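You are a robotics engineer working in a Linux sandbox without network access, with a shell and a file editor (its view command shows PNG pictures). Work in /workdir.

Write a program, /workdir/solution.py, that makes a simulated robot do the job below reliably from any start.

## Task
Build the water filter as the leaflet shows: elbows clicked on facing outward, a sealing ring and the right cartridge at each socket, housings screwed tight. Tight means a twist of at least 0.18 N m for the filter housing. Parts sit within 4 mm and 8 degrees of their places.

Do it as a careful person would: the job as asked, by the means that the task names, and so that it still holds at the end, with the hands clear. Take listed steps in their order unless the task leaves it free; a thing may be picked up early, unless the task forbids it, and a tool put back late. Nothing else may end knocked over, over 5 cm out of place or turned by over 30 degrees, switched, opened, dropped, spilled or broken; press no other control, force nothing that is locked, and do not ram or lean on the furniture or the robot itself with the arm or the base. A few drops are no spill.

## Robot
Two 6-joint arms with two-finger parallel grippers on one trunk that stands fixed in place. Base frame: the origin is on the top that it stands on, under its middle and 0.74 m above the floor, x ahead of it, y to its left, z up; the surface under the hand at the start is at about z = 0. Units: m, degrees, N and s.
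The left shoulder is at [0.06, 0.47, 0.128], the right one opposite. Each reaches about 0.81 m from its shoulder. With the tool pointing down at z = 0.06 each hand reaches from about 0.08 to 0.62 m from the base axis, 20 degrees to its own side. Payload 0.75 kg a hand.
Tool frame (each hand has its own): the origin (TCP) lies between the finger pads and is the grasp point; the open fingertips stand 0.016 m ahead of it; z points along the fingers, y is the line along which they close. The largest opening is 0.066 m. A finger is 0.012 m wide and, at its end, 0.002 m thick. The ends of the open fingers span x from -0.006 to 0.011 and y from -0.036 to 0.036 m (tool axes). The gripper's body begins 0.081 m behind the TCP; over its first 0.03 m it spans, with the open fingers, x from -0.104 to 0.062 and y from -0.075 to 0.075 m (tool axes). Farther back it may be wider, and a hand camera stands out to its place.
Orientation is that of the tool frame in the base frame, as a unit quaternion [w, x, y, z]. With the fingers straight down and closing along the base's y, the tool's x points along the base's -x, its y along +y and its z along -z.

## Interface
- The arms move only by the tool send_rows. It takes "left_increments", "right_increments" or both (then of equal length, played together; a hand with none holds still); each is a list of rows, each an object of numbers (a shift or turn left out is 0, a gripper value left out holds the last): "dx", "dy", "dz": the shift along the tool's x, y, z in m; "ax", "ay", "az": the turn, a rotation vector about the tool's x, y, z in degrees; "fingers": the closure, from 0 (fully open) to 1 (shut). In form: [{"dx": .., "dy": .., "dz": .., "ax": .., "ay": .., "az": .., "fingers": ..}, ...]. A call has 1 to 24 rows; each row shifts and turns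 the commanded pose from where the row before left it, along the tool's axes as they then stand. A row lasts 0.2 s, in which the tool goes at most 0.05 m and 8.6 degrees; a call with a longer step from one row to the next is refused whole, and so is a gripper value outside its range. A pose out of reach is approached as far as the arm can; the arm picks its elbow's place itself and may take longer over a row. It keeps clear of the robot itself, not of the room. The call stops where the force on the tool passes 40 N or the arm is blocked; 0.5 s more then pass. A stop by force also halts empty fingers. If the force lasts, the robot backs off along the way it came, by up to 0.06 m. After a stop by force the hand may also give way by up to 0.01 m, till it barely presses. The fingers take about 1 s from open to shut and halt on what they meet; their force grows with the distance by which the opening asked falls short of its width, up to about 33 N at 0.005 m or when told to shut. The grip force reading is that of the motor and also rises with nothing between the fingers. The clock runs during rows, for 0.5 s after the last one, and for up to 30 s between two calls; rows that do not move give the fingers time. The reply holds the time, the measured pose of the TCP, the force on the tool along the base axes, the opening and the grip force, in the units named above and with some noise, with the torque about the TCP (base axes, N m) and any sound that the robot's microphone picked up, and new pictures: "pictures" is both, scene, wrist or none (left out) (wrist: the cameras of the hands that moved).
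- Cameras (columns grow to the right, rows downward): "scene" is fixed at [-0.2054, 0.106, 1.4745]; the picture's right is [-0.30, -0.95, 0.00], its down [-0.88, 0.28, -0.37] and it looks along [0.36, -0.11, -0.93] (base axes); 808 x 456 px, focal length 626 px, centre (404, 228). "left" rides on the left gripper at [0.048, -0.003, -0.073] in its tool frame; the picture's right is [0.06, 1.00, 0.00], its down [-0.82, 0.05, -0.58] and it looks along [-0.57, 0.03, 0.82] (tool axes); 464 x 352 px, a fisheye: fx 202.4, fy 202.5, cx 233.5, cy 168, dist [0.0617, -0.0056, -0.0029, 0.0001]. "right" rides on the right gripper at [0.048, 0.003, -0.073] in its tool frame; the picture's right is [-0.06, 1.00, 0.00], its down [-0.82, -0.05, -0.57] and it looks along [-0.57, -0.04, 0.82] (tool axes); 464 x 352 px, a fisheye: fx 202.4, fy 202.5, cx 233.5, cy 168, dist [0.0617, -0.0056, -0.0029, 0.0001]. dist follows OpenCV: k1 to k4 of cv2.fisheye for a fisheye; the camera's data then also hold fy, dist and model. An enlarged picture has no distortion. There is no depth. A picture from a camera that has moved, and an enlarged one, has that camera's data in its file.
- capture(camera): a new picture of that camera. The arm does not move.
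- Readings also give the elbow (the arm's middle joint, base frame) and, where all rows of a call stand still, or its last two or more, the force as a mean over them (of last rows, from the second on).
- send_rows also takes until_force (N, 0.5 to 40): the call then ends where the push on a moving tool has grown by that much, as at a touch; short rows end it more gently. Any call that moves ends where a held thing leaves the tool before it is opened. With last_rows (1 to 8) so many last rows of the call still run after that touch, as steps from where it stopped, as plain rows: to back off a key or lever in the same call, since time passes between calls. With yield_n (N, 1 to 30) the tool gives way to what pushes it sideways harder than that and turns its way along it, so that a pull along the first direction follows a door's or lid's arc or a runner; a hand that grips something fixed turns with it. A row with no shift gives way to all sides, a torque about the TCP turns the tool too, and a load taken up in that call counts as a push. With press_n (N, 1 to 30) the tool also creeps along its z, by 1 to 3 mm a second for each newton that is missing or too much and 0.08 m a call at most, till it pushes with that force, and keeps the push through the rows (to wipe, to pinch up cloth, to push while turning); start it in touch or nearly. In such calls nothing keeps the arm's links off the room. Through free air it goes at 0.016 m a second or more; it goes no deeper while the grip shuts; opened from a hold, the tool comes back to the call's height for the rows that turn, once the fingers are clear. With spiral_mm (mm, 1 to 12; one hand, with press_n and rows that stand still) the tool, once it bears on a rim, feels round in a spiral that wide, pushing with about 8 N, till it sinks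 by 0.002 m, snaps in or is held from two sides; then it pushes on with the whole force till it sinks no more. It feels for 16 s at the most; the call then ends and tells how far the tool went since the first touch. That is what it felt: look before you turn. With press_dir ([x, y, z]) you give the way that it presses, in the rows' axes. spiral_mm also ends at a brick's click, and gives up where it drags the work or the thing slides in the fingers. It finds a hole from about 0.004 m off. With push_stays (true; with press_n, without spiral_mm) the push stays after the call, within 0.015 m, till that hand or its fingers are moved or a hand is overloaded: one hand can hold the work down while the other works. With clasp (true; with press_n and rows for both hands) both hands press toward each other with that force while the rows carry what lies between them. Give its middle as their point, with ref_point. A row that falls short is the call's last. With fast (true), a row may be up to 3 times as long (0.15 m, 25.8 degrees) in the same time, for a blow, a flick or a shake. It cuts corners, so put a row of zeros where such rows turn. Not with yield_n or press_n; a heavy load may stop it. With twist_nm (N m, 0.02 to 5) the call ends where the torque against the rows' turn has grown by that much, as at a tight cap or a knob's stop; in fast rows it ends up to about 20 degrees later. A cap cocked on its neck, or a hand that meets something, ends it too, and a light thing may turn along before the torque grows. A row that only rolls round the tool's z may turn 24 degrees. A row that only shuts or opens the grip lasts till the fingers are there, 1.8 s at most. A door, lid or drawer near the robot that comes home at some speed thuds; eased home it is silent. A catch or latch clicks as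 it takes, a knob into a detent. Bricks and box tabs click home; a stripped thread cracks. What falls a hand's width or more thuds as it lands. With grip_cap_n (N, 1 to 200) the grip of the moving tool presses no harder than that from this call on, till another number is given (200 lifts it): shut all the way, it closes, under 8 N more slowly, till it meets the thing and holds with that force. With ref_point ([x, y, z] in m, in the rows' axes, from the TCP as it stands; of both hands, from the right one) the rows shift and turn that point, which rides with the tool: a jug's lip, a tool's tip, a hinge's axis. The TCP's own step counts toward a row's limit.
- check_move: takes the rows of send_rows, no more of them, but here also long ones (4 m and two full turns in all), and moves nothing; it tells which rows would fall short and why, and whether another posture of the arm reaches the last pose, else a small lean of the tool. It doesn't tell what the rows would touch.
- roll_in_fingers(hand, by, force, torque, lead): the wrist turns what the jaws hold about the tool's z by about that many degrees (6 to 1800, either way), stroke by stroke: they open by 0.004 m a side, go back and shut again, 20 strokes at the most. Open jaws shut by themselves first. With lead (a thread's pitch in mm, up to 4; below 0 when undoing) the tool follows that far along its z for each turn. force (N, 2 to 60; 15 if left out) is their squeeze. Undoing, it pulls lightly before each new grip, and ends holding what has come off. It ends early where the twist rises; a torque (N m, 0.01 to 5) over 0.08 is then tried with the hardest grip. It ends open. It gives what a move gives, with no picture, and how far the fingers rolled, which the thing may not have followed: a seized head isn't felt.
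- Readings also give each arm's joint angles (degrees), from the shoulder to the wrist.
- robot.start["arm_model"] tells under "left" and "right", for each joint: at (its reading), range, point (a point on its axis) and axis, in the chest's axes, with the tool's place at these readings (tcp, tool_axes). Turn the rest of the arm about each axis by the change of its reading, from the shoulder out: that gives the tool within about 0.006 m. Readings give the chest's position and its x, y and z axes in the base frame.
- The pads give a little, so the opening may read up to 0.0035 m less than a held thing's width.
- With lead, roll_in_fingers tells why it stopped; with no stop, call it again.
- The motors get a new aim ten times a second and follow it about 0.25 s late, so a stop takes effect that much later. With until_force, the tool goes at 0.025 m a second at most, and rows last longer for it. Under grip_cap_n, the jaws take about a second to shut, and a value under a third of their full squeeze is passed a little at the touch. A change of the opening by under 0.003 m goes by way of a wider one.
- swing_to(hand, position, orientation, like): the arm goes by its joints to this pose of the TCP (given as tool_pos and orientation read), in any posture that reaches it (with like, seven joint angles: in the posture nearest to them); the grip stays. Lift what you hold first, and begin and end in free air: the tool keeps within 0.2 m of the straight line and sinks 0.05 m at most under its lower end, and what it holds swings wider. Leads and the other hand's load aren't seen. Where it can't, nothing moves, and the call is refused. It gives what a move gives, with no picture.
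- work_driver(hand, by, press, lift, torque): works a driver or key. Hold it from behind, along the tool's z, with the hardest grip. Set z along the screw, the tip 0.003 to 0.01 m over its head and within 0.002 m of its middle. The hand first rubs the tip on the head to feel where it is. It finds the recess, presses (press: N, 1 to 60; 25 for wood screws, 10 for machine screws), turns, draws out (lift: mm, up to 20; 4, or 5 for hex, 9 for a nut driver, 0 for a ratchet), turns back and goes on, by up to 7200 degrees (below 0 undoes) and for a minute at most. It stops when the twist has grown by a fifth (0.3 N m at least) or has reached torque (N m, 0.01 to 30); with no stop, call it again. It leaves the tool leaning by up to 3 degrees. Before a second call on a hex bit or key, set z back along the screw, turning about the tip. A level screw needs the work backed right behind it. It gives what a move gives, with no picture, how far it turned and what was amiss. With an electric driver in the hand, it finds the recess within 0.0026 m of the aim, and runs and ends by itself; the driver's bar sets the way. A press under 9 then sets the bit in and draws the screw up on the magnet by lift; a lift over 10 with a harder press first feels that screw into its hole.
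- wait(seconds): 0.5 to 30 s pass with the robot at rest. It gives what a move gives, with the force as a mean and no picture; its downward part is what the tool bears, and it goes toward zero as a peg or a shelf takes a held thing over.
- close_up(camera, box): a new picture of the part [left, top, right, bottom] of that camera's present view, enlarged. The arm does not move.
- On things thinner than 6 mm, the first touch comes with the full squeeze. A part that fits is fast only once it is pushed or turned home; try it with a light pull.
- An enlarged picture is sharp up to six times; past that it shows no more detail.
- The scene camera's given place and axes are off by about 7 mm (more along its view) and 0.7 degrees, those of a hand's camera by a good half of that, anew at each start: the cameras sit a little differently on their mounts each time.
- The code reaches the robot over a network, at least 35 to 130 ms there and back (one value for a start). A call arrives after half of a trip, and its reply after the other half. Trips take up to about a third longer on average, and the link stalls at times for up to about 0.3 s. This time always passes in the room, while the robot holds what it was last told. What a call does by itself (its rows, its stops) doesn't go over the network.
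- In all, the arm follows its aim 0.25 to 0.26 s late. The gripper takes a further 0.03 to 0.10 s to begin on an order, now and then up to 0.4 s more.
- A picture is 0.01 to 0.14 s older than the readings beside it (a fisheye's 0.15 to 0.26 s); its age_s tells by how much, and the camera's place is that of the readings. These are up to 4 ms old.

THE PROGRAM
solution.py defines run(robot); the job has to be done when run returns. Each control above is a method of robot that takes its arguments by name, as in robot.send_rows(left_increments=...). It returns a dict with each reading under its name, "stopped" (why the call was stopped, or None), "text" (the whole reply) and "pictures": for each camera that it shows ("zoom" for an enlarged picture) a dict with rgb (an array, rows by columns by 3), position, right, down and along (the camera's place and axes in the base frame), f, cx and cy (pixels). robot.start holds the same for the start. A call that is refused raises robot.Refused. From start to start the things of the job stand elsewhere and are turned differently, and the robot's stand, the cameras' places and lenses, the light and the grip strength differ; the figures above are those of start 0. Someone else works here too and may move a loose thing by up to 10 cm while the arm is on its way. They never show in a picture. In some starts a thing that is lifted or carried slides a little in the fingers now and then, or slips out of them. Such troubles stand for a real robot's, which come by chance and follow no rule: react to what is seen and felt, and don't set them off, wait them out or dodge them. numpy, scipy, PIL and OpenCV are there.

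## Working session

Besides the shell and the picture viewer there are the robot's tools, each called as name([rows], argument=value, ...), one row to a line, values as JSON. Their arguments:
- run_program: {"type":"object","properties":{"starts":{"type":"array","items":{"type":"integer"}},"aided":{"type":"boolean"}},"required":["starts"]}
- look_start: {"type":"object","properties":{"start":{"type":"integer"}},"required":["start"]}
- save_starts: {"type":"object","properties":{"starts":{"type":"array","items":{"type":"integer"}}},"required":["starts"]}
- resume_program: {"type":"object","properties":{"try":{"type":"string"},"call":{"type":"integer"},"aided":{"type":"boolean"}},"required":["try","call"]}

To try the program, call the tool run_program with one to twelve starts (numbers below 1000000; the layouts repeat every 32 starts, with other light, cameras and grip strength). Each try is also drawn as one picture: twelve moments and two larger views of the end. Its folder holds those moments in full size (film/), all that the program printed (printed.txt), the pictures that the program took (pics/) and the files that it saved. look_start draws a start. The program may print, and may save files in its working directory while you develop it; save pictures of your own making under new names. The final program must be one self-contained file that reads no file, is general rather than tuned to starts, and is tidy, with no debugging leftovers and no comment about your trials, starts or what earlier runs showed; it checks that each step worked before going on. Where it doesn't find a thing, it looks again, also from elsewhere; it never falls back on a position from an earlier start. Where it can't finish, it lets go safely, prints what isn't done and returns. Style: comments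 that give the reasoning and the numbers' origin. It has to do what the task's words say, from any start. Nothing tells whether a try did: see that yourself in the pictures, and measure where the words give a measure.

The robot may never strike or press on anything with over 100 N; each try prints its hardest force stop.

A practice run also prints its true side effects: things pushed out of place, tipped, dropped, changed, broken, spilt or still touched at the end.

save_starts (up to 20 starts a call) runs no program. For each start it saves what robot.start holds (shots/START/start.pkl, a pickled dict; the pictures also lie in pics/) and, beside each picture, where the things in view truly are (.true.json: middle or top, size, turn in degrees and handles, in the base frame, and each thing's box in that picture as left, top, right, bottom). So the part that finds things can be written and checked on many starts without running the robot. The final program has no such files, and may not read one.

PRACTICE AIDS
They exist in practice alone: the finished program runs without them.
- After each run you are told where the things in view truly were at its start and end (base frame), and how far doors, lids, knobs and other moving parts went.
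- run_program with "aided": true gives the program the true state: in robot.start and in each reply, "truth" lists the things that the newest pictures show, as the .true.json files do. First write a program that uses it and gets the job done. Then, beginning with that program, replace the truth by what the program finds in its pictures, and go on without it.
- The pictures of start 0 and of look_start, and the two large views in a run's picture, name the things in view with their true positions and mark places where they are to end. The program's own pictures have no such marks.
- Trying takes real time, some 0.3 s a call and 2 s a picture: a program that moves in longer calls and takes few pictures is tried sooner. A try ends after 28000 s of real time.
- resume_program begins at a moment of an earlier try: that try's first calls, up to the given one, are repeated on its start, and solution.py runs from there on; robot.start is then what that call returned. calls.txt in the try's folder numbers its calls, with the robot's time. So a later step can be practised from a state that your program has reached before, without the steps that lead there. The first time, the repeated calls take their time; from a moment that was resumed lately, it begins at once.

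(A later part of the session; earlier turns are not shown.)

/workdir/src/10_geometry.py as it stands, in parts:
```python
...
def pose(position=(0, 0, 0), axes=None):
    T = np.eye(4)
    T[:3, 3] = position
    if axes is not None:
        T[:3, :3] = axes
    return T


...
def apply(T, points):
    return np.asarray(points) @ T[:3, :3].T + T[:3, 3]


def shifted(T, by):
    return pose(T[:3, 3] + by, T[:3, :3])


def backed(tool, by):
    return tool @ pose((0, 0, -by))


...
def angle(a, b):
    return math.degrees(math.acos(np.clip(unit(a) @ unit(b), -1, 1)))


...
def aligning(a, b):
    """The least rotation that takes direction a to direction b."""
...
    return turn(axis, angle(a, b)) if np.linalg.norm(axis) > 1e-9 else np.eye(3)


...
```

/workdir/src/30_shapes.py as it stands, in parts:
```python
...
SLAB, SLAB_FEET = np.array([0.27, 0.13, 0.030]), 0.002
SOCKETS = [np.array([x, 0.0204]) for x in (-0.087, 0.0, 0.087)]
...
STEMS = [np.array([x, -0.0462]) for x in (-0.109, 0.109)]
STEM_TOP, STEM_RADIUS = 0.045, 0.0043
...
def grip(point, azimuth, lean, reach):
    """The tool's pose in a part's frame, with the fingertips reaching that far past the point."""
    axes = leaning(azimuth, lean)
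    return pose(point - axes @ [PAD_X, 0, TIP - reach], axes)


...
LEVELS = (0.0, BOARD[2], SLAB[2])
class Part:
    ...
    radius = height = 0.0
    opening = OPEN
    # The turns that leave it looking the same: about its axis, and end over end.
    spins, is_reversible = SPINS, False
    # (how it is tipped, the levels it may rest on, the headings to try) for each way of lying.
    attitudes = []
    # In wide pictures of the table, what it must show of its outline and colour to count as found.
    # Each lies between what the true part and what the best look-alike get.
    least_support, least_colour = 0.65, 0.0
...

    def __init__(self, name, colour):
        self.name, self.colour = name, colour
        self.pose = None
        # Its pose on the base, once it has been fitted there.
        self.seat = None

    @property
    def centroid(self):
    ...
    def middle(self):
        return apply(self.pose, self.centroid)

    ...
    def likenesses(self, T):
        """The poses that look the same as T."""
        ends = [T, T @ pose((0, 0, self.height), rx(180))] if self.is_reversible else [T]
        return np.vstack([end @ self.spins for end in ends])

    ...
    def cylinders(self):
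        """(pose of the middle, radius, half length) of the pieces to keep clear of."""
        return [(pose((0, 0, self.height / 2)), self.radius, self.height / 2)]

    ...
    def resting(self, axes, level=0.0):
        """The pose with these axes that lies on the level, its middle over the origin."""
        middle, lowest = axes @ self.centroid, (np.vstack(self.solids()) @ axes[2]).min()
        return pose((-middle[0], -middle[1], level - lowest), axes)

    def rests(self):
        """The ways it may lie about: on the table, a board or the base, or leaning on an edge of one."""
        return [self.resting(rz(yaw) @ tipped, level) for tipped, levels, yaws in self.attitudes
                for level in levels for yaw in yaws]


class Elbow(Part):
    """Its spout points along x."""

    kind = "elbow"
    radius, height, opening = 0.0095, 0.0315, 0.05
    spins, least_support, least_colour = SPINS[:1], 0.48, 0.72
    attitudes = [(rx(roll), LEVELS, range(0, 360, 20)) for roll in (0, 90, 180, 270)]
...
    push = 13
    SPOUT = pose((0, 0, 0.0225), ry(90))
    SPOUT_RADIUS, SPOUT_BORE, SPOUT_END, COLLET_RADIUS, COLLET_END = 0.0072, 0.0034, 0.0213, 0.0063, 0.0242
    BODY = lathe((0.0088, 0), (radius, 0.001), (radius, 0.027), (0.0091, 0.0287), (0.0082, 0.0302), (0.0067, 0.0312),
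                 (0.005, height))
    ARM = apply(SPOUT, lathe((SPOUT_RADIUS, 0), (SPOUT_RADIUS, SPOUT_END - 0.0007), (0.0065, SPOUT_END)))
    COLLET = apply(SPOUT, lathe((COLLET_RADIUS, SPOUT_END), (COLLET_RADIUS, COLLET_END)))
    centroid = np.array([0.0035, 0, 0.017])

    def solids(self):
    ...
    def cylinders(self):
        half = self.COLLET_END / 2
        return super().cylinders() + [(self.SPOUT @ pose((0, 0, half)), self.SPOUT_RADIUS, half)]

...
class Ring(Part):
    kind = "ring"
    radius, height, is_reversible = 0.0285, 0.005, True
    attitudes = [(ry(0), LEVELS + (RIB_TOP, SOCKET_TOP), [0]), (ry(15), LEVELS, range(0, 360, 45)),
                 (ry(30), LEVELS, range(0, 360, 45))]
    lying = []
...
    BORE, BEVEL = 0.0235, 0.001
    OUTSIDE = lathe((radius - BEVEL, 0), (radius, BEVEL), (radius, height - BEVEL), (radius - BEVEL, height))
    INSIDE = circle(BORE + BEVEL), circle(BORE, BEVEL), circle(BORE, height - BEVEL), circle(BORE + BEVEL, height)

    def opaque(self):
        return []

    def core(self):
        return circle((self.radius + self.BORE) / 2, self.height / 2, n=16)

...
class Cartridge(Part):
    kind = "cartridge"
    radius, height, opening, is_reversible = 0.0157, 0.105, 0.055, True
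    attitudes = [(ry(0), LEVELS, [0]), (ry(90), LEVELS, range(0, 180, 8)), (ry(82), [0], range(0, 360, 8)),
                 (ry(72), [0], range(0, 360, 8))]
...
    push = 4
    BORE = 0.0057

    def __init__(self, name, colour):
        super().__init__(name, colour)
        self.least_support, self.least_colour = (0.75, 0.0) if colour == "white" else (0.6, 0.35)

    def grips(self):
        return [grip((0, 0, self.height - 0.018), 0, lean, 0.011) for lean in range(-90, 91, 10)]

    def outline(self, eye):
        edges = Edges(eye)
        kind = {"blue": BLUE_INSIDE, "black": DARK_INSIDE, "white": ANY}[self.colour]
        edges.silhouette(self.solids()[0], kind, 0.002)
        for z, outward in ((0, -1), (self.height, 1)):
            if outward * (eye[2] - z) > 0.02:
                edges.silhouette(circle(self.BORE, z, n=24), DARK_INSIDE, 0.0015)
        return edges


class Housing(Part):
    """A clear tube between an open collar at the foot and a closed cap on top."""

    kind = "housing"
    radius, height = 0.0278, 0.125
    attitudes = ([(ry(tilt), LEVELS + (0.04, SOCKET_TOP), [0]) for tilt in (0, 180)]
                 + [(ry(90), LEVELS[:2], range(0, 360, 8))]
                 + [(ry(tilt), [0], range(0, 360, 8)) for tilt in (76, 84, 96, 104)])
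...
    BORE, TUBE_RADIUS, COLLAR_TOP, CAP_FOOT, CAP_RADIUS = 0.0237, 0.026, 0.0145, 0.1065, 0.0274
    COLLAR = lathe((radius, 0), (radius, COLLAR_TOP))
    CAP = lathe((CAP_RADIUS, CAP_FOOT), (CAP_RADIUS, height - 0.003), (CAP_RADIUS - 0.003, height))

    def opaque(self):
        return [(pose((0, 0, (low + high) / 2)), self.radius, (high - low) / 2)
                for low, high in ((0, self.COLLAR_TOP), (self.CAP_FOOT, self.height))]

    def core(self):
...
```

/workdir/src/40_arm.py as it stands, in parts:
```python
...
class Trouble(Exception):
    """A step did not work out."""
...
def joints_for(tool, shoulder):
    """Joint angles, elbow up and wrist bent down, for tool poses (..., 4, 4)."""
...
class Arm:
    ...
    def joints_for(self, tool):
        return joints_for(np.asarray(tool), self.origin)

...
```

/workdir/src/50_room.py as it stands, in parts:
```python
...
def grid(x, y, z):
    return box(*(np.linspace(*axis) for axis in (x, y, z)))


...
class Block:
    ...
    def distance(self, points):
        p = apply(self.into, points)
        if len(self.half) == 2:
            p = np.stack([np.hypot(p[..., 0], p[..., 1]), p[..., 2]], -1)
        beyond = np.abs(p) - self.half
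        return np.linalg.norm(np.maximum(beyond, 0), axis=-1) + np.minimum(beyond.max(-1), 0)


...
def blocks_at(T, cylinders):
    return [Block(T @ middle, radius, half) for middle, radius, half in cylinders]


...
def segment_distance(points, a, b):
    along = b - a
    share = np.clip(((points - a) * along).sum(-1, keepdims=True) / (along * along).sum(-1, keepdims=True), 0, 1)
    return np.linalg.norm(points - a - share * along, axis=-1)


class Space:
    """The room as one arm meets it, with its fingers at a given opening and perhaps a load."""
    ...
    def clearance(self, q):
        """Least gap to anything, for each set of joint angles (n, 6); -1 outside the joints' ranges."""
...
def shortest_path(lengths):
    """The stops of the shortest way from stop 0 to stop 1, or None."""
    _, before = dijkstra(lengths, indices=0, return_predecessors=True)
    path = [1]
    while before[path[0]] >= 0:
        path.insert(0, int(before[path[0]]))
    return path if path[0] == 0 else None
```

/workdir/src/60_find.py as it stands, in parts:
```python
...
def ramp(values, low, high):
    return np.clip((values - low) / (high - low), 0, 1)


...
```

```bash
cd /workdir
cat > src/75_plan.py <<'EOF'
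# ---------------------------------------------------------------------------
# Choosing arm and grip, and where to stand a part in between.
# ---------------------------------------------------------------------------

# The hand comes to a part, and leaves it, along the fingers from this far back.
STAND_OFF = 0.055
# A part is lifted this far before it is carried, which takes it off any peg or stem.
LIFT = 0.04


def usable_grips(part):
    """The part's grips that keep the body of the hand off it."""
    blocks = blocks_at(np.eye(4), part.cylinders())
    return np.array([T for T in part.grips()
                     if all((block.distance(apply(T, HAND_BALLS[:, :3])) > HAND_BALLS[:, 3]).all() for block in blocks)])


class Move:
    """Taking a part at rest with a grip, to set it down at stage or, if that is None, to fit it."""

    def __init__(self, cost, arm=None, rest=None, grip_pose=None, stage=None):
        self.cost, self.arm, self.rest, self.grip, self.stage = cost, arm, rest, grip_pose, stage


class Planner:
    # Taking and putting each have a merit of 2 at best, so that a perfect move costs 1.5.
    MOVE_COST = 5.5

    def __init__(self, bench):
        self.bench = bench

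    def merits(self, arm, part, rests, grips, lift):
        """How well each grip (columns) suits the part at each resting pose (rows); -inf where it won't do.

        The hand must get there and away with open fingers, and be able to rise by lift."""
        tools = (rests[:, None] @ grips).reshape(-1, 4, 4)
        space = Space(arm, self.bench.blocks([part]), part.opening)
        lean, slant = np.degrees(np.arccos(np.clip(-tools[:, 2, 2], -1, 1))), np.degrees(np.arcsin(np.clip(tools[:, 2, 1], -1, 1)))
        # The tool's x points up where the camera is above the hand; below it, it sees more of the work.
        merit = -(lean / 50) ** 2 - (slant / 15) ** 2 - np.clip(tools[:, 2, 0], 0, 1)
        alive = np.flatnonzero((lean < 85) & (np.abs(slant) < 25))
        worst, home = np.full(len(tools), np.inf), arm.joints_for(tools)
        for back, up in ((0, 0), (0, lift), (STAND_OFF, 0), (0.02, 0), (0, lift / 2)):
            q = arm.joints_for(pose((0, 0, up)) @ backed(tools[alive], back))
            gaps = np.where(np.abs(q - home[alive]).max(1) < 60, space.clearance(q), -1)
            slack = np.minimum(q - LOWEST, HIGHEST - q).min(1)
            worst[alive] = np.minimum(worst[alive], np.minimum(gaps / 0.012, 1) + np.minimum(slack / 15, 1))
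            alive = alive[gaps > 0.0002]
        result = np.full(len(tools), -np.inf)
        result[alive] = merit[alive] + worst[alive]
        return result.reshape(len(rests), len(grips))

    def table(self, part, T, grips, lift=LIFT):
        """Merits by arm, by likeness of the pose, and by grip."""
        return np.array([self.merits(arm, part, part.likenesses(T), grips, lift) for arm in self.bench.arms])

    def free_spots(self, part, room, count):
        """Places on the bare table with this much room round them, spread out and near the part's way."""
        bench = self.bench
        places = grid((0.08, 0.62, 19), (-0.55, 0.45, 34), (0.006, 0.006, 1))
        free = np.min([block.distance(places + z * Z) for block in bench.blocks([part]) for z in (0, 0.06)], 0)
        reach = np.min([np.abs(np.linalg.norm(places - arm.shoulder, axis=1) - 0.4) for arm in bench.arms], 0)
        detour = segment_distance(places, part.middle, bench.base.pose[:3, 3])
        merit, spots = np.where(free > room, np.minimum(free - room, 0.07) - 0.3 * reach - 0.1 * detour, -np.inf), []
        while len(spots) < count and merit.max() > -np.inf:
            spots.append(places[merit.argmax()] * [1, 1, 0])
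            merit[np.linalg.norm(places - spots[-1], axis=1) < 0.09] = -np.inf
        return spots

    def stages(self, part, lying):
        """Poses in which the part may be set down on the table."""
        if lying:
            attitudes = [rz(yaw) @ tipped for yaw in range(0, 360, 45) for tipped in part.lying]
            spots = self.free_spots(part, part.height / 2 + 0.035, 3)
        else:
            attitudes = [rz(yaw) for yaw in (range(0, 360, 45) if len(part.spins) == 1 else [0])]
            spots = self.free_spots(part, part.radius + 0.03, 8 if len(attitudes) == 1 else 4)
        return [shifted(part.resting(axes), spot) for spot in spots for axes in attitudes]

    def fitting_merits(self, part, seat, grips):
        """The merits at the seat. A tall part's foot only shows if the camera is well off its axis."""
        cameras = grips @ self.bench.arms[0].nominal_mount[:, 3]
        blind = 3 * ramp(-np.hypot(cameras[:, 0], cameras[:, 1]), -0.045, -0.025) * (part.height > 0.05)
        goal = shifted(self.bench.base.pose @ seat, part.drop * Z)
        return self.table(part, goal, grips, part.clears + 0.012) - blind

    def plan(self, part, seat, direct_only=False):
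        """The first move of the cheapest way to get the part to its seat."""
        grips = usable_grips(part)
        taking = self.table(part, part.pose, grips)
        stages, tables = [None, None], [taking.max(1), self.fitting_merits(part, seat, grips).max(1)]
        # More ways of setting it down are tried only while the best way so far is a poor one.
        for lying, good_enough in ((None, 3.7), (False, 8), (True, 0)):
            if lying is not None:
                more = self.stages(part, lying)
                stages += more
                tables += [self.table(part, T, grips).max(1) for T in more]
            flat = np.array(tables).reshape(len(tables), -1)
            costs = self.MOVE_COST - np.array([(row + flat).max(1) for row in flat])
            path = shortest_path(costs)
            cost = np.inf if path is None else costs[path[:-1], path[1:]].sum()
            if direct_only or cost < good_enough:
                break
        if path is None:
            return Move(cost)
        k, g = np.unravel_index((tables[0] + tables[path[1]]).argmax(), tables[0].shape)
        rest = part.likenesses(part.pose)[taking[k, :, g].argmax()]
        return Move(cost, self.bench.arms[k], rest, grips[g], stages[path[1]])

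    def best_pose(self, arm, goals, lift):
        """Among poses for the held part and their likenesses, the one that suits the hand best."""
        poses = np.vstack([arm.holding.likenesses(T) for T in goals])
        merits = self.merits(arm, arm.holding, poses, inv(arm.in_hand)[None], lift)[:, 0]
        if merits.max() == -np.inf:
            raise Trouble(f"the {arm.holding.name} sits badly in the hand")
        return poses[merits.argmax()]
EOF
python3 - <<'EOF'
s=open('/workdir/src/30_shapes.py').read()
s=s.replace('''    least_support, least_colour = 0.65, 0.0
''','''    least_support, least_colour = 0.65, 0.0
    # How it may be laid down on its side.
    lying = [ry(90)]
    # Fitting it: the height of its foot when seated; how far above that it meets its guide, and
    # clears all below it; from how high above the seat it is let go; and the push (N) that seats it.
    level, entry, clears, drop, push = SLAB[2], 0.0, 0.0, 0.0, 0
''')
s=s.replace('''    SPOUT = pose(''','''    lying = [rx(90), rx(270)]
    # The click takes 8 to 10 N.
    entry = clears = STEM_TOP - SLAB[2]
    push = 13
    SPOUT = pose(''')
s=s.replace('''    BORE, BEVEL = 0.0235, 0.001
''','''    lying = []
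    # The fingertips reach below the ring, and would meet the slab before it does.
    entry = clears = SOCKET_TOP - SLAB[2]
    drop = 0.004
    BORE, BEVEL = 0.0235, 0.001
''')
s=s.replace('''    BORE = 0.0057
''','''    entry = clears = SPIGOT_TOP - SLAB[2]
    push = 4
    BORE = 0.0057
''')
s=s.replace('''    BORE, TUBE_RADIUS,''','''    # It rests on the thread until it is turned, and has to pass over the cartridge.
    level, push = 0.043, 5
    entry, clears = SOCKET_TOP - level, SLAB[2] + Cartridge.height - level
    BORE, TUBE_RADIUS,''')
s=s.replace("SOCKET_TOP, SOCKET_RADIUS, SOCKET_BORE = 0.049, 0.023, 0.018","SOCKET_TOP, SOCKET_RADIUS, SOCKET_BORE, SPIGOT_TOP = 0.049, 0.023, 0.018, 0.054")
open('/workdir/src/30_shapes.py','w').write(s)
EOF
cd dev; cat > pl1.py <<'EOF'
from sv2 import *
def seats(b):
    o=[(b.elbows[0],pose((*STEMS[0],.03),rz(180))),(b.elbows[1],pose((*STEMS[1],.03)))]
    for grp,src in ((b.rings,.25),(b.cartridges,.3),(b.housings,-.3)):
        ks=sorted(range(3),key=lambda k:-abs(apply(b.base.pose,[*SOCKETS[k],0])[1]-src))
        o+=[(grp[k],pose((*SOCKETS[k],grp[k].level))) for k in ks]
    return o
for k in sys.argv[1:]:
    b=pickle.load(open(f'/workdir/tmp/bench{k}.pkl','rb')); P=Planner(b); out=[]
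    for p in b.elbows:
        a=min([rx(r) for r in (0,90,180,270)],key=lambda A:np.linalg.norm(A[2]-p.pose[2,:3])); R=p.pose[:3,:3]; R=aligning(R@a[2],Z)@R
        lev=min(LEVELS,key=lambda l:abs(apply(p.resting(R,l),p.centroid)[2]-p.middle[2])); p.pose=shifted(p.resting(R,lev),p.middle*[1,1,0])
    for p,seat in seats(b):
        o=p.name[0]+p.kind[0]+('/' if p.tilt>30 else ' ')
        for n in range(4):
            t0=time.time(); m=P.plan(p,seat); dt=time.time()-t0
            if m.arm is None: o+='NONE'; break
            o+=f"{m.cost:.1f}{m.arm.side[0]}{angle((m.rest@m.grip)[:3,2],-Z):.0f}"+(f"[{dt:.0f}s]" if dt>5 else '')
            if m.stage is None: break
            p.pose=m.stage; o+='>'+('U' if p.tilt<30 else 'L')
        p.seat=seat; out.append(o)
    print(k,' | '.join(out),flush=True)
EOF
(python3 pl1.py 0 1 10 11 16 > ../tmp/d1.txt 2>&1 &) ; python3 pl1.py 19 2 4 5 7 9 > ../tmp/d2.txt 2>&1; sleep 20; cat ../tmp/d1.txt ../tmp/d2.txt
```

```text
Traceback (most recent call last):
  File "/workdir/dev/pl1.py", line 16, in <module>
    t0=time.time(); m=P.plan(p,seat); dt=time.time()-t0
                      ~~~~~~^^^^^^^^
  File "/workdir/src/75_plan.py", line 89, in plan
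    grips = usable_grips(part)
  File "/workdir/src/80_handle.py", line 15, in usable_grips
    blocks = part_blocks(part, np.eye(4))
             ^^^^^^^^^^^
NameError: name 'part_blocks' is not defined. Did you mean: 'base_blocks'?
Traceback (most recent call last):
  File "/workdir/dev/pl1.py", line 16, in <module>
    t0=time.time(); m=P.plan(p,seat); dt=time.time()-t0
                      ~~~~~~^^^^^^^^
  File "/workdir/src/75_plan.py", line 89, in plan
    grips = usable_grips(part)
  File "/workdir/src/80_handle.py", line 15, in usable_grips
    blocks = part_blocks(part, np.eye(4))
             ^^^^^^^^^^^
NameError: name 'part_blocks' is not defined. Did you mean: 'base_blocks'?
```

```bash
cd /workdir; ls -la src dev; wc -l src/*; mkdir -p old; mv src/80_handle.py old/80_handle_old.py; cat src/00_head.py src/10_geometry.py src/20_vision.py
```

```text
dev:
total 152
drwxr-xr-x 3 agent agent 4096 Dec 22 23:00 .
drwxr-xr-x 9 agent agent 4096 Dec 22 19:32 ..
drwxr-xr-x 2 agent agent 4096 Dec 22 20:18 __pycache__
-rw-r--r-- 1 agent agent 5052 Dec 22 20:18 aid.py
-rw-r--r-- 1 agent agent 1613 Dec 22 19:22 basefit.py
-rw-r--r-- 1 agent agent 1042 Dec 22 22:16 cal3.py
-rw-r--r-- 1 agent agent  910 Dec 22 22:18 cal4.py
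-rw-r--r-- 1 agent agent 1404 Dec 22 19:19 cam0.py
-rw-r--r-- 1 agent agent 1372 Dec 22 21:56 col.py
-rw-r--r-- 1 agent agent  462 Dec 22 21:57 col2.py
-rw-r--r-- 1 agent agent 1282 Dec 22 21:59 det1.py
-rw-r--r-- 1 agent agent 1606 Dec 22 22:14 det2.py
-rw-r--r-- 1 agent agent 2779 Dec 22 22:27 det3.py
-rw-r--r-- 1 agent agent 1469 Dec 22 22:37 det4.py
-rw-r--r-- 1 agent agent 2242 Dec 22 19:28 fingerfit.py
-rw-r--r-- 1 agent agent 2278 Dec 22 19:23 geomfit.py
-rw-r--r-- 1 agent agent 4073 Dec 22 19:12 kin0.py
-rw-r--r-- 1 agent agent 1934 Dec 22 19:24 kinfit.py
-rw-r--r-- 1 agent agent 2068 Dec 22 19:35 kinfit2.py
-rw-r--r-- 1 agent agent  829 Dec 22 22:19 lf.py
-rw-r--r-- 1 agent agent  676 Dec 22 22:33 lh.py
-rw-r--r-- 1 agent agent  614 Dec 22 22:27 load.py
-rw-r--r-- 1 agent agent 1989 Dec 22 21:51 look0.py
-rw-r--r-- 1 agent agent  243 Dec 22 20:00 m.py
-rw-r--r-- 1 agent agent  437 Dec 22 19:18 mont.py
-rw-r--r-- 1 agent agent  718 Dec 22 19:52 parts1.py
-rw-r--r-- 1 agent agent 4100 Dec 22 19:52 parts2.py
-rw-r--r-- 1 agent agent 1198 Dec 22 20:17 parts3.py
-rw-r--r-- 1 agent agent 1068 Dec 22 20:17 parts4.py
-rw-r--r-- 1 agent agent 1279 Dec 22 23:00 pl1.py
-rwxr-xr-x 1 agent agent  334 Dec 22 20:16 s.sh
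-rw-r--r-- 1 agent agent  569 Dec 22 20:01 stem.py
-rw-r--r-- 1 agent agent 1024 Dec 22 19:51 stic.py
-rw-r--r-- 1 agent agent  704 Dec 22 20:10 stic2.py
-rw-r--r-- 1 agent agent  628 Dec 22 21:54 sv.py
-rw-r--r-- 1 agent agent 1310 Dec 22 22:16 sv2.py

src:
total 124
drwxr-xr-x 2 agent agent  4096 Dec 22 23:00 .
drwxr-xr-x 9 agent agent  4096 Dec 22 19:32 ..
-rw-r--r-- 1 agent agent   200 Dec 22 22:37 00_head.py
-rw-r--r-- 1 agent agent  3121 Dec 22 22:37 10_geometry.py
-rw-r--r-- 1 agent agent 14107 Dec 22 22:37 20_vision.py
-rw-r--r-- 1 agent agent 14772 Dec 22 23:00 30_shapes.py
-rw-r--r-- 1 agent agent 17152 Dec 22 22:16 40_arm.py
-rw-r--r-- 1 agent agent  8607 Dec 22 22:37 50_room.py
-rw-r--r-- 1 agent agent  9515 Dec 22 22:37 60_find.py
-rw-r--r-- 1 agent agent 13313 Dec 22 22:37 70_bench.py
-rw-r--r-- 1 agent agent  6607 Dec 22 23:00 75_plan.py
-rw-r--r-- 1 agent agent  5952 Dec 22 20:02 80_handle.py
   10 src/00_head.py
  114 src/10_geometry.py
  287 src/20_vision.py
  340 src/30_shapes.py
  367 src/40_arm.py
  174 src/50_room.py
  176 src/60_find.py
  242 src/70_bench.py
  116 src/75_plan.py
  120 src/80_handle.py
 1946 total
"""Builds the drinking water filter."""

import copy
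import itertools
import math

import cv2
import numpy as np
from scipy.sparse.csgraph import dijkstra
from scipy.spatial.transform import Rotation
# ---------------------------------------------------------------------------
# Geometry: poses are 4x4 matrices, angles are degrees, lengths are metres.
# ---------------------------------------------------------------------------

X, Y, Z = np.eye(3)


def unit(v):
    v = np.asarray(v, float)
    return v / (np.sqrt((v * v).sum(-1, keepdims=True)) + 1e-12)


def cross(a, b):
    """As np.cross, which is several times slower on small arrays."""
    return a[..., [1, 2, 0]] * b[..., [2, 0, 1]] - a[..., [2, 0, 1]] * b[..., [1, 2, 0]]


def turn(axis, degrees):
    return Rotation.from_rotvec(np.radians(degrees) * unit(axis)).as_matrix()


def rx(degrees):
    c, s = math.cos(math.radians(degrees)), math.sin(math.radians(degrees))
    return np.array([[1, 0, 0], [0, c, -s], [0, s, c]])


def ry(degrees):
    c, s = math.cos(math.radians(degrees)), math.sin(math.radians(degrees))
    return np.array([[c, 0, s], [0, 1, 0], [-s, 0, c]])


def rz(degrees):
    c, s = math.cos(math.radians(degrees)), math.sin(math.radians(degrees))
    return np.array([[c, -s, 0], [s, c, 0], [0, 0, 1]])


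def pose(position=(0, 0, 0), axes=None):
    T = np.eye(4)
    T[:3, 3] = position
    if axes is not None:
        T[:3, :3] = axes
    return T


def inv(T):
    return pose(-T[:3, :3].T @ T[:3, 3], T[:3, :3].T)


def apply(T, points):
    return np.asarray(points) @ T[:3, :3].T + T[:3, 3]


def shifted(T, by):
    return pose(T[:3, 3] + by, T[:3, :3])


def backed(tool, by):
    return tool @ pose((0, 0, -by))


def nudge(T, step):
    """T moved by a shift and a rotation vector (rad) given in its own axes."""
    return T @ pose(step[:3], Rotation.from_rotvec(step[3:]).as_matrix())


def difference(A, B):
    """The step for which nudge(A, step) is B."""
    D = inv(A) @ B
    return np.r_[D[:3, 3], Rotation.from_matrix(D[:3, :3]).as_rotvec()]


def gap(A, B):
    """Distance and angle between two poses."""
    step = difference(A, B)
    return np.linalg.norm(step[:3]), math.degrees(np.linalg.norm(step[3:]))


def angle(a, b):
    return math.degrees(math.acos(np.clip(unit(a) @ unit(b), -1, 1)))


def heading(v):
    return math.degrees(math.atan2(v[1], v[0]))


def wrap(degrees):
    return (degrees + 180) % 360 - 180


def aligning(a, b):
    """The least rotation that takes direction a to direction b."""
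    axis = cross(a, b)
    return turn(axis, angle(a, b)) if np.linalg.norm(axis) > 1e-9 else np.eye(3)


def frame(z):
    """Axes with the given z, their x as near to the base frame's x as may be."""
    z = unit(z)
    y = unit(cross(z, X if abs(z[0]) < 0.999 else Y))
    return np.array([cross(y, z), y, z]).T


def circle(radius, z=0.0, centre=(0, 0), n=48):
    t = np.linspace(0, 2 * np.pi, n, endpoint=False)
    return np.c_[centre[0] + radius * np.cos(t), centre[1] + radius * np.sin(t), np.full(n, z)]


def lathe(*profile, centre=(0, 0), n=48):
    """Corner points of a convex solid turned about z, from (radius, z) pairs."""
    return np.vstack([circle(r, z, centre, n) for r, z in profile])


def box(x, y, z):
    return np.array(list(itertools.product(x, y, z)), float)
# ---------------------------------------------------------------------------
# Pictures, and fitting the outline of a known shape to them.
# ---------------------------------------------------------------------------

# Edges are sought in the logarithm of red, green and blue, where a step keeps
# its size under any light and colour cast. Each kind of edge weighs the three
# steps from the shape's inside to its outside; ANY takes a step of any colour.
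ANY = np.zeros(3)
DARK_INSIDE = np.array([0.33, 0.34, 0.33])
LIGHT_INSIDE = -DARK_INSIDE
BLUE_INSIDE = np.array([1.0, 0.0, -1.0])
GREEN_INSIDE = np.array([1.0, -1.3, 0.3])
RED_INSIDE = np.array([-1.0, 1.0, 0.0])
PALE_ON_WOOD = np.array([1.5, 0.0, -1.5])
# Weaker steps than this are no edges; the pictures' grain makes about half of it.
FAINT = 0.04


class View:
    """A picture, its lens, and the camera's pose in the base frame."""

    def __init__(self, picture, camera_pose=None):
        self.rgb = np.asarray(picture["rgb"])
        u, _, v = np.linalg.svd(np.array([picture[k] for k in ("right", "down", "along")], float).T)
        self.read_pose = pose(picture["position"], u @ v)
        self.pose = self.read_pose if camera_pose is None else camera_pose
        self.focal = np.array([picture["f"], picture.get("fy", picture["f"])], float)
        self.centre = np.array([picture["cx"], picture["cy"]], float) - 0.5
        self.fisheye = picture.get("dist")
        self.size = np.array(self.rgb.shape[1::-1])
        # The 12 keeps the grain of black areas from looking like edges.
        self.log = np.log(self.rgb.astype(np.float32) + 12)
        self.free = np.ones(self.rgb.shape[:2], bool)
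        if self.fisheye is not None:
            # The fisheye's picture circle just touches the left and right borders.
            rows, cols = np.indices(self.free.shape)
            self.free = np.hypot(cols - self.size[0] / 2, rows - self.size[1] / 2) < 0.485 * self.size[0]
        self.screens, self._blurred = [], {}

    @property
    def eye(self):
        return self.pose[:3, 3]

    def _bend(self, t):
        k, s = self.fisheye, t * t
        return 1 + s * (k[0] + s * (k[1] + s * (k[2] + s * k[3])))

    def pixels(self, points):
        """Pixels of points given in the base frame."""
        v = (np.asarray(points) - self.eye) @ self.pose[:3, :3]
        if self.fisheye is None:
            return self.centre + self.focal * v[..., :2] / np.maximum(v[..., 2:], 1e-4)
        r = np.hypot(v[..., 0], v[..., 1]) + 1e-12
        t = np.minimum(np.arctan2(r, v[..., 2]), 1.6)
        return self.centre + self.focal * v[..., :2] * (t * self._bend(t) / r)[..., None]

    def rays(self, pixels):
        """Directions, in the base frame, in which these pixels look."""
        m = (np.asarray(pixels, float) - self.centre) / self.focal
        if self.fisheye is None:
            v = np.concatenate([m, np.ones_like(m[..., :1])], -1)
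        else:
            t = bent = np.linalg.norm(m, axis=-1, keepdims=True) + 1e-12
            for _ in range(6):
                t = bent / self._bend(t)
            v = np.concatenate([m * np.sin(t) / bent, np.cos(t)], -1)
        return unit(v) @ self.pose[:3, :3].T

    def on_level(self, pixels, z):
        d = self.rays(pixels)
        return self.eye + d * (z - self.eye[2]) / np.minimum(d[..., 2:], -1e-3)

    def shows(self, pixels, margin=2):
        """Whether pixels lie in the picture and are not hidden."""
        col, row = (pixels[..., 0] + 0.5).astype(int), (pixels[..., 1] + 0.5).astype(int)
        inside = (col >= margin) & (col < self.size[0] - margin) & (row >= margin) & (row < self.size[1] - margin)
        return inside & self.free[row * inside, col * inside]

    def blurred(self, sigma):
        if sigma not in self._blurred:
            self._blurred[sigma] = cv2.GaussianBlur(self.log, (0, 0), sigma)
        return self._blurred[sigma]

    def sample(self, image, pixels):
        at = np.asarray(pixels, np.float32)
        flat = at.reshape(-1, at.shape[-2], 2)
        out = cv2.remap(image, flat[..., 0], flat[..., 1], cv2.INTER_LINEAR, borderMode=cv2.BORDER_REPLICATE)
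        return out.reshape(at.shape[:-1] + image.shape[2:])

    def hide(self, solids, grow):
        """Marks the pixels that convex solids (corner points, base frame) cover as hidden."""
        mask = np.zeros(self.free.shape, np.uint8)
        for corners in solids:
            ahead = corners[(corners - self.eye) @ self.pose[:3, 2] > 0.002]
            if len(ahead) > 2:
                rim = self.pixels(along_loop(rim_of(ahead, self.eye, self.pose[:3, 2]), 0.003)[0])
                cv2.fillPoly(mask, [np.rint(np.clip(rim, -5000, 5000)).astype(np.int32)], 1)
        self.free &= cv2.dilate(mask, cv2.getStructuringElement(cv2.MORPH_ELLIPSE, (2 * grow + 1,) * 2)) == 0

    def behind(self, screens):
        """This view, with blocks that may stand between the camera and what is sought."""
        view = copy.copy(self)
        view.screens = screens
        return view

    def screened(self, points):
        hidden = np.zeros(len(points), bool)
        if not self.screens:
            return hidden
        centres, reaches = np.array([b.centre for b in self.screens]), np.array([b.reach for b in self.screens])
        passes = segment_distance(centres[:, None], points, self.eye) < reaches[:, None]
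        for k in np.flatnonzero(passes.any(1)):
            block, near = self.screens[k], np.flatnonzero(passes[k] & ~hidden)
            # The line of sight is tried every 4 mm, from just off the point to above all things.
            line = points[near, None] + np.arange(0.003, 0.22, 0.004)[:, None] * unit(self.eye - points[near])[:, None]
            hidden[near] = (block.distance(line) < 0.001).any(1)
        return hidden


def flattened(points, eye, forward):
    v = (points - eye) @ frame(forward)
    return (v[:, :2] / np.maximum(v[:, 2:], 1e-4) * 1000).astype(np.float32)


def rim_of(corners, eye, forward=None):
    """The corners on a convex solid's silhouette, anticlockwise as the eye sees them."""
    forward = corners.mean(0) - eye if forward is None else forward
    return corners[cv2.convexHull(flattened(corners, eye, forward), clockwise=True, returnPoints=False)[:, 0]]


def along_loop(loop, spacing):
    """Evenly spread points on a closed polygon, and its direction at each."""
    sides = np.roll(loop, -1, 0) - loop
    lengths = np.linalg.norm(sides, axis=1)
    ends = np.cumsum(lengths)
    n = max(8, int(ends[-1] / spacing))
    s = (np.arange(n) + 0.5) * ends[-1] / n
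    k = np.searchsorted(ends, s)
    directions = unit(sides[k])
    return loop[k] + directions * (s - ends[k] + lengths[k])[:, None], directions


def covered(points, corners, eye, margin=0.0):
    """Whether points appear within a convex solid's silhouette, by more than margin (rad)."""
    rim = rim_of(corners, eye) - eye
    normals = unit(cross(rim, np.roll(rim, -1, 0)))
    return np.all(unit(points - eye) @ normals.T < -margin, axis=1)


class Edges:
    """Points on a shape's edges, each with the edge's direction and kind.

    The directions run anticlockwise round the inside, as the camera sees it."""

    def __init__(self, eye):
        self.eye = eye
        self.parts = []

    def add(self, points, directions, kind, unless_behind=()):
        keep = np.ones(len(points), bool)
        for solid in unless_behind:
            keep &= ~covered(points, solid, self.eye, -0.002)
        self.parts.append((points[keep], directions[keep], np.tile(kind, (keep.sum(), 1))))

    def silhouette(self, corners, kind, spacing, unless_behind=(), where=None):
        points, directions = along_loop(rim_of(corners, self.eye), spacing)
        keep = slice(None) if where is None else where(points)
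        self.add(points[keep], directions[keep], kind, unless_behind)

    def arrays(self):
        return [np.vstack(column) for column in zip(*self.parts)]


def strength(steps, kinds):
    """How well colour steps (n, k, 3) agree with the kinds (n, 3) of edge expected."""
    signed = np.einsum("nkc,nc->nk", steps, kinds)
    tint = steps - steps.mean(-1, keepdims=True)
    plain = np.sqrt(steps.mean(-1) ** 2 + 2 * (tint ** 2).sum(-1))
    return np.where(kinds.any(1)[:, None], signed, plain)


def visible_edges(view, shape, T):
    columns = shape(apply(inv(T), view.eye)).arrays()
    shown = ~view.screened(apply(T, columns[0]))
    return [column[shown] for column in columns]


def projected(view, edges, T):
    """Edges in a view: pixels, outward normals, kinds, and each pixel's shift per nudge of T."""
    points, directions, kinds = edges
    around = view.pixels(apply(T, points[:, None] + 1e-5 * np.eye(4, 3)))
    pixels, by_shift = around[:, 3], np.swapaxes(around[:, :3] - around[:, 3:], 1, 2) / 1e-5
    tangents = unit(np.einsum("nik,nk->ni", by_shift, directions))
    by_turn = cross(points[:, None, :], by_shift)
    return pixels, tangents[:, ::-1] * [-1, 1], kinds, np.concatenate([by_shift, by_turn], -1)


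def spread(shift, degrees):
    """Covariance of a pose from its standard deviations (one number, or one for each axis)."""
    return np.diag(np.r_[np.broadcast_to(shift, 3), np.radians(np.broadcast_to(degrees, 3))] ** 2)


def spread_about(T, covariance, origin):
    """A covariance that is given about another frame, in the axes of T."""
    A = inv(T) @ origin
    carry = np.kron(np.eye(2), A[:3, :3])
    carry[:3, 3:] = cross(A[:3, 3], A[:3, :3].T).T
    return carry @ covariance @ carry.T


def search(view, shape, T, covariance, tries=3000):
    """The pose within the covariance whose outline meets most edges, by narrowing random trials."""
    random = np.random.default_rng(0)
    for stage in range(4):
        pixels, normals, kinds, shift = projected(view, visible_edges(view, shape, T), T)
        near = np.all((pixels > -0.1 * view.size) & (pixels < 1.1 * view.size), 1)
        if near.sum() < 12:
            break
        pick = random.permutation(np.flatnonzero(near))[:160]
        steps = random.multivariate_normal(np.zeros(6), covariance, tries // (1 + stage))
        steps[0] = 0
        moved = np.einsum("nik,sk->nsi", shift[pick], steps)
        # The wider the trials are strewn, the wider an edge must reach to catch one.
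        reach = int(np.clip(round(np.sqrt((moved ** 2).mean()) / 5), 1, 8))
        at, across, image = pixels[pick, None] + moved, 1.5 * reach * normals[pick, None], view.blurred(reach)
        step = strength(view.sample(image, at + across) - view.sample(image, at - across), kinds[pick])
        score = np.where(view.shows(at), np.clip(step / 0.25, -0.5, 1), 0.15).mean(0)
        best = steps[np.argsort(-score)[:12]]
        T = nudge(T, best[0])
        covariance = 0.5 * np.cov(best.T) + 0.04 * covariance
    return T


class Fit:
    """A fitted pose; support is the share of the visible outline that lies on edges."""

    def __init__(self, T, information, agrees):
        self.pose, self.information = T, information
        self.visible, self.count = len(agrees), int(agrees.sum())
        self.support = self.count / max(self.visible, 1)


def edge_offsets(view, edges, T, reach):
    """For each visible edge point: its shift per nudge, and the offsets and strengths of steps across it."""
    pixels, normals, kinds, shift = projected(view, edges, T)
    seen = view.shows(pixels + np.array([-2, 0, 2])[:, None, None] * normals).all(0)
    if not seen.any():
        return np.zeros((0, 6)), np.zeros(0), np.zeros(0, bool)
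    pixels, normals, kinds, shift = pixels[seen], normals[seen], kinds[seen], shift[seen]
    offsets = np.arange(-reach - 1.5, reach + 1.6, 0.5)
    line = pixels[:, None] + offsets[:, None] * normals[:, None]
    sideways = normals[:, None, ::-1] * [-1, 1]
    profile = sum(view.sample(view.blurred(0.7), line + k * sideways) for k in (-1.5, 0, 1.5)) / 3
    power = strength(profile[:, 4:] - profile[:, :-4], kinds) * view.shows(line[:, 2:-2], 1)
    left, mid, right = power[:, :-2], power[:, 1:-1], power[:, 2:]
    offsets = offsets[3:-3]
    # Strong edges count alike, so that the nearest wins unless it is much weaker.
    merit = np.where((mid >= left) & (mid > right), np.sqrt(np.clip(mid, 0, 0.4)), 0)
    k = np.argmax(merit * np.exp(-0.5 * (offsets / reach) ** 2), 1)
    n = np.arange(len(k))
    left, mid, right = left[n, k], mid[n, k], right[n, k]
    fine = 0.25 * (left - right) / np.minimum(left - 2 * mid + right, -1e-6)
    found = (merit[n, k] > 0) & (mid > FAINT)
    return np.einsum("ni,nik->nk", normals, shift), offsets[k] + np.clip(fine, -0.25, 0.25), found


def fit(views, shape, T, covariance, expected=None, reaches=(8, 5, 3, 2, 2)):
    """Pulls a shape's outline onto the nearest edges; the covariance ties it to the expected pose."""
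    expected = T if expected is None else expected
    prior = np.linalg.inv(covariance)
    edges = traced_at = None
    for reach in reaches:
        # Which points make up the outline hardly changes until the shape has moved some way.
        if edges is None or np.any(np.greater(gap(T, traced_at), (0.003, 3))):
            edges, traced_at = [visible_edges(view, shape, T) for view in views], T
        slopes, offsets, found = map(np.concatenate, zip(*[edge_offsets(*pair, T, reach) for pair in zip(views, edges)]))
        home, step = difference(T, expected), np.zeros(6)
        for width in (reach, 0.7 * reach, 0.5 * reach):
            weights = found / (1 + ((offsets - slopes @ step) / (0.5 * width)) ** 2) ** 2
            # Neighbouring points err together, so each counts as if it were 1.5 pixels off.
            information = (slopes.T * weights) @ slopes / 1.5 ** 2
            step = np.linalg.solve(information + prior, (slopes.T * weights) @ offsets / 1.5 ** 2 + prior @ home)
        T = nudge(T, step)
    # The shapes leave out flutes and pleats of some 0.4 mm, which show from close by.
    allowed = np.maximum(0.6 * reaches[-1], 0.0004 * np.linalg.norm(slopes[:, :3], axis=1))
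    agrees = found & (np.abs(offsets - slopes @ step) < allowed)
    return Fit(T, information, agrees)
```

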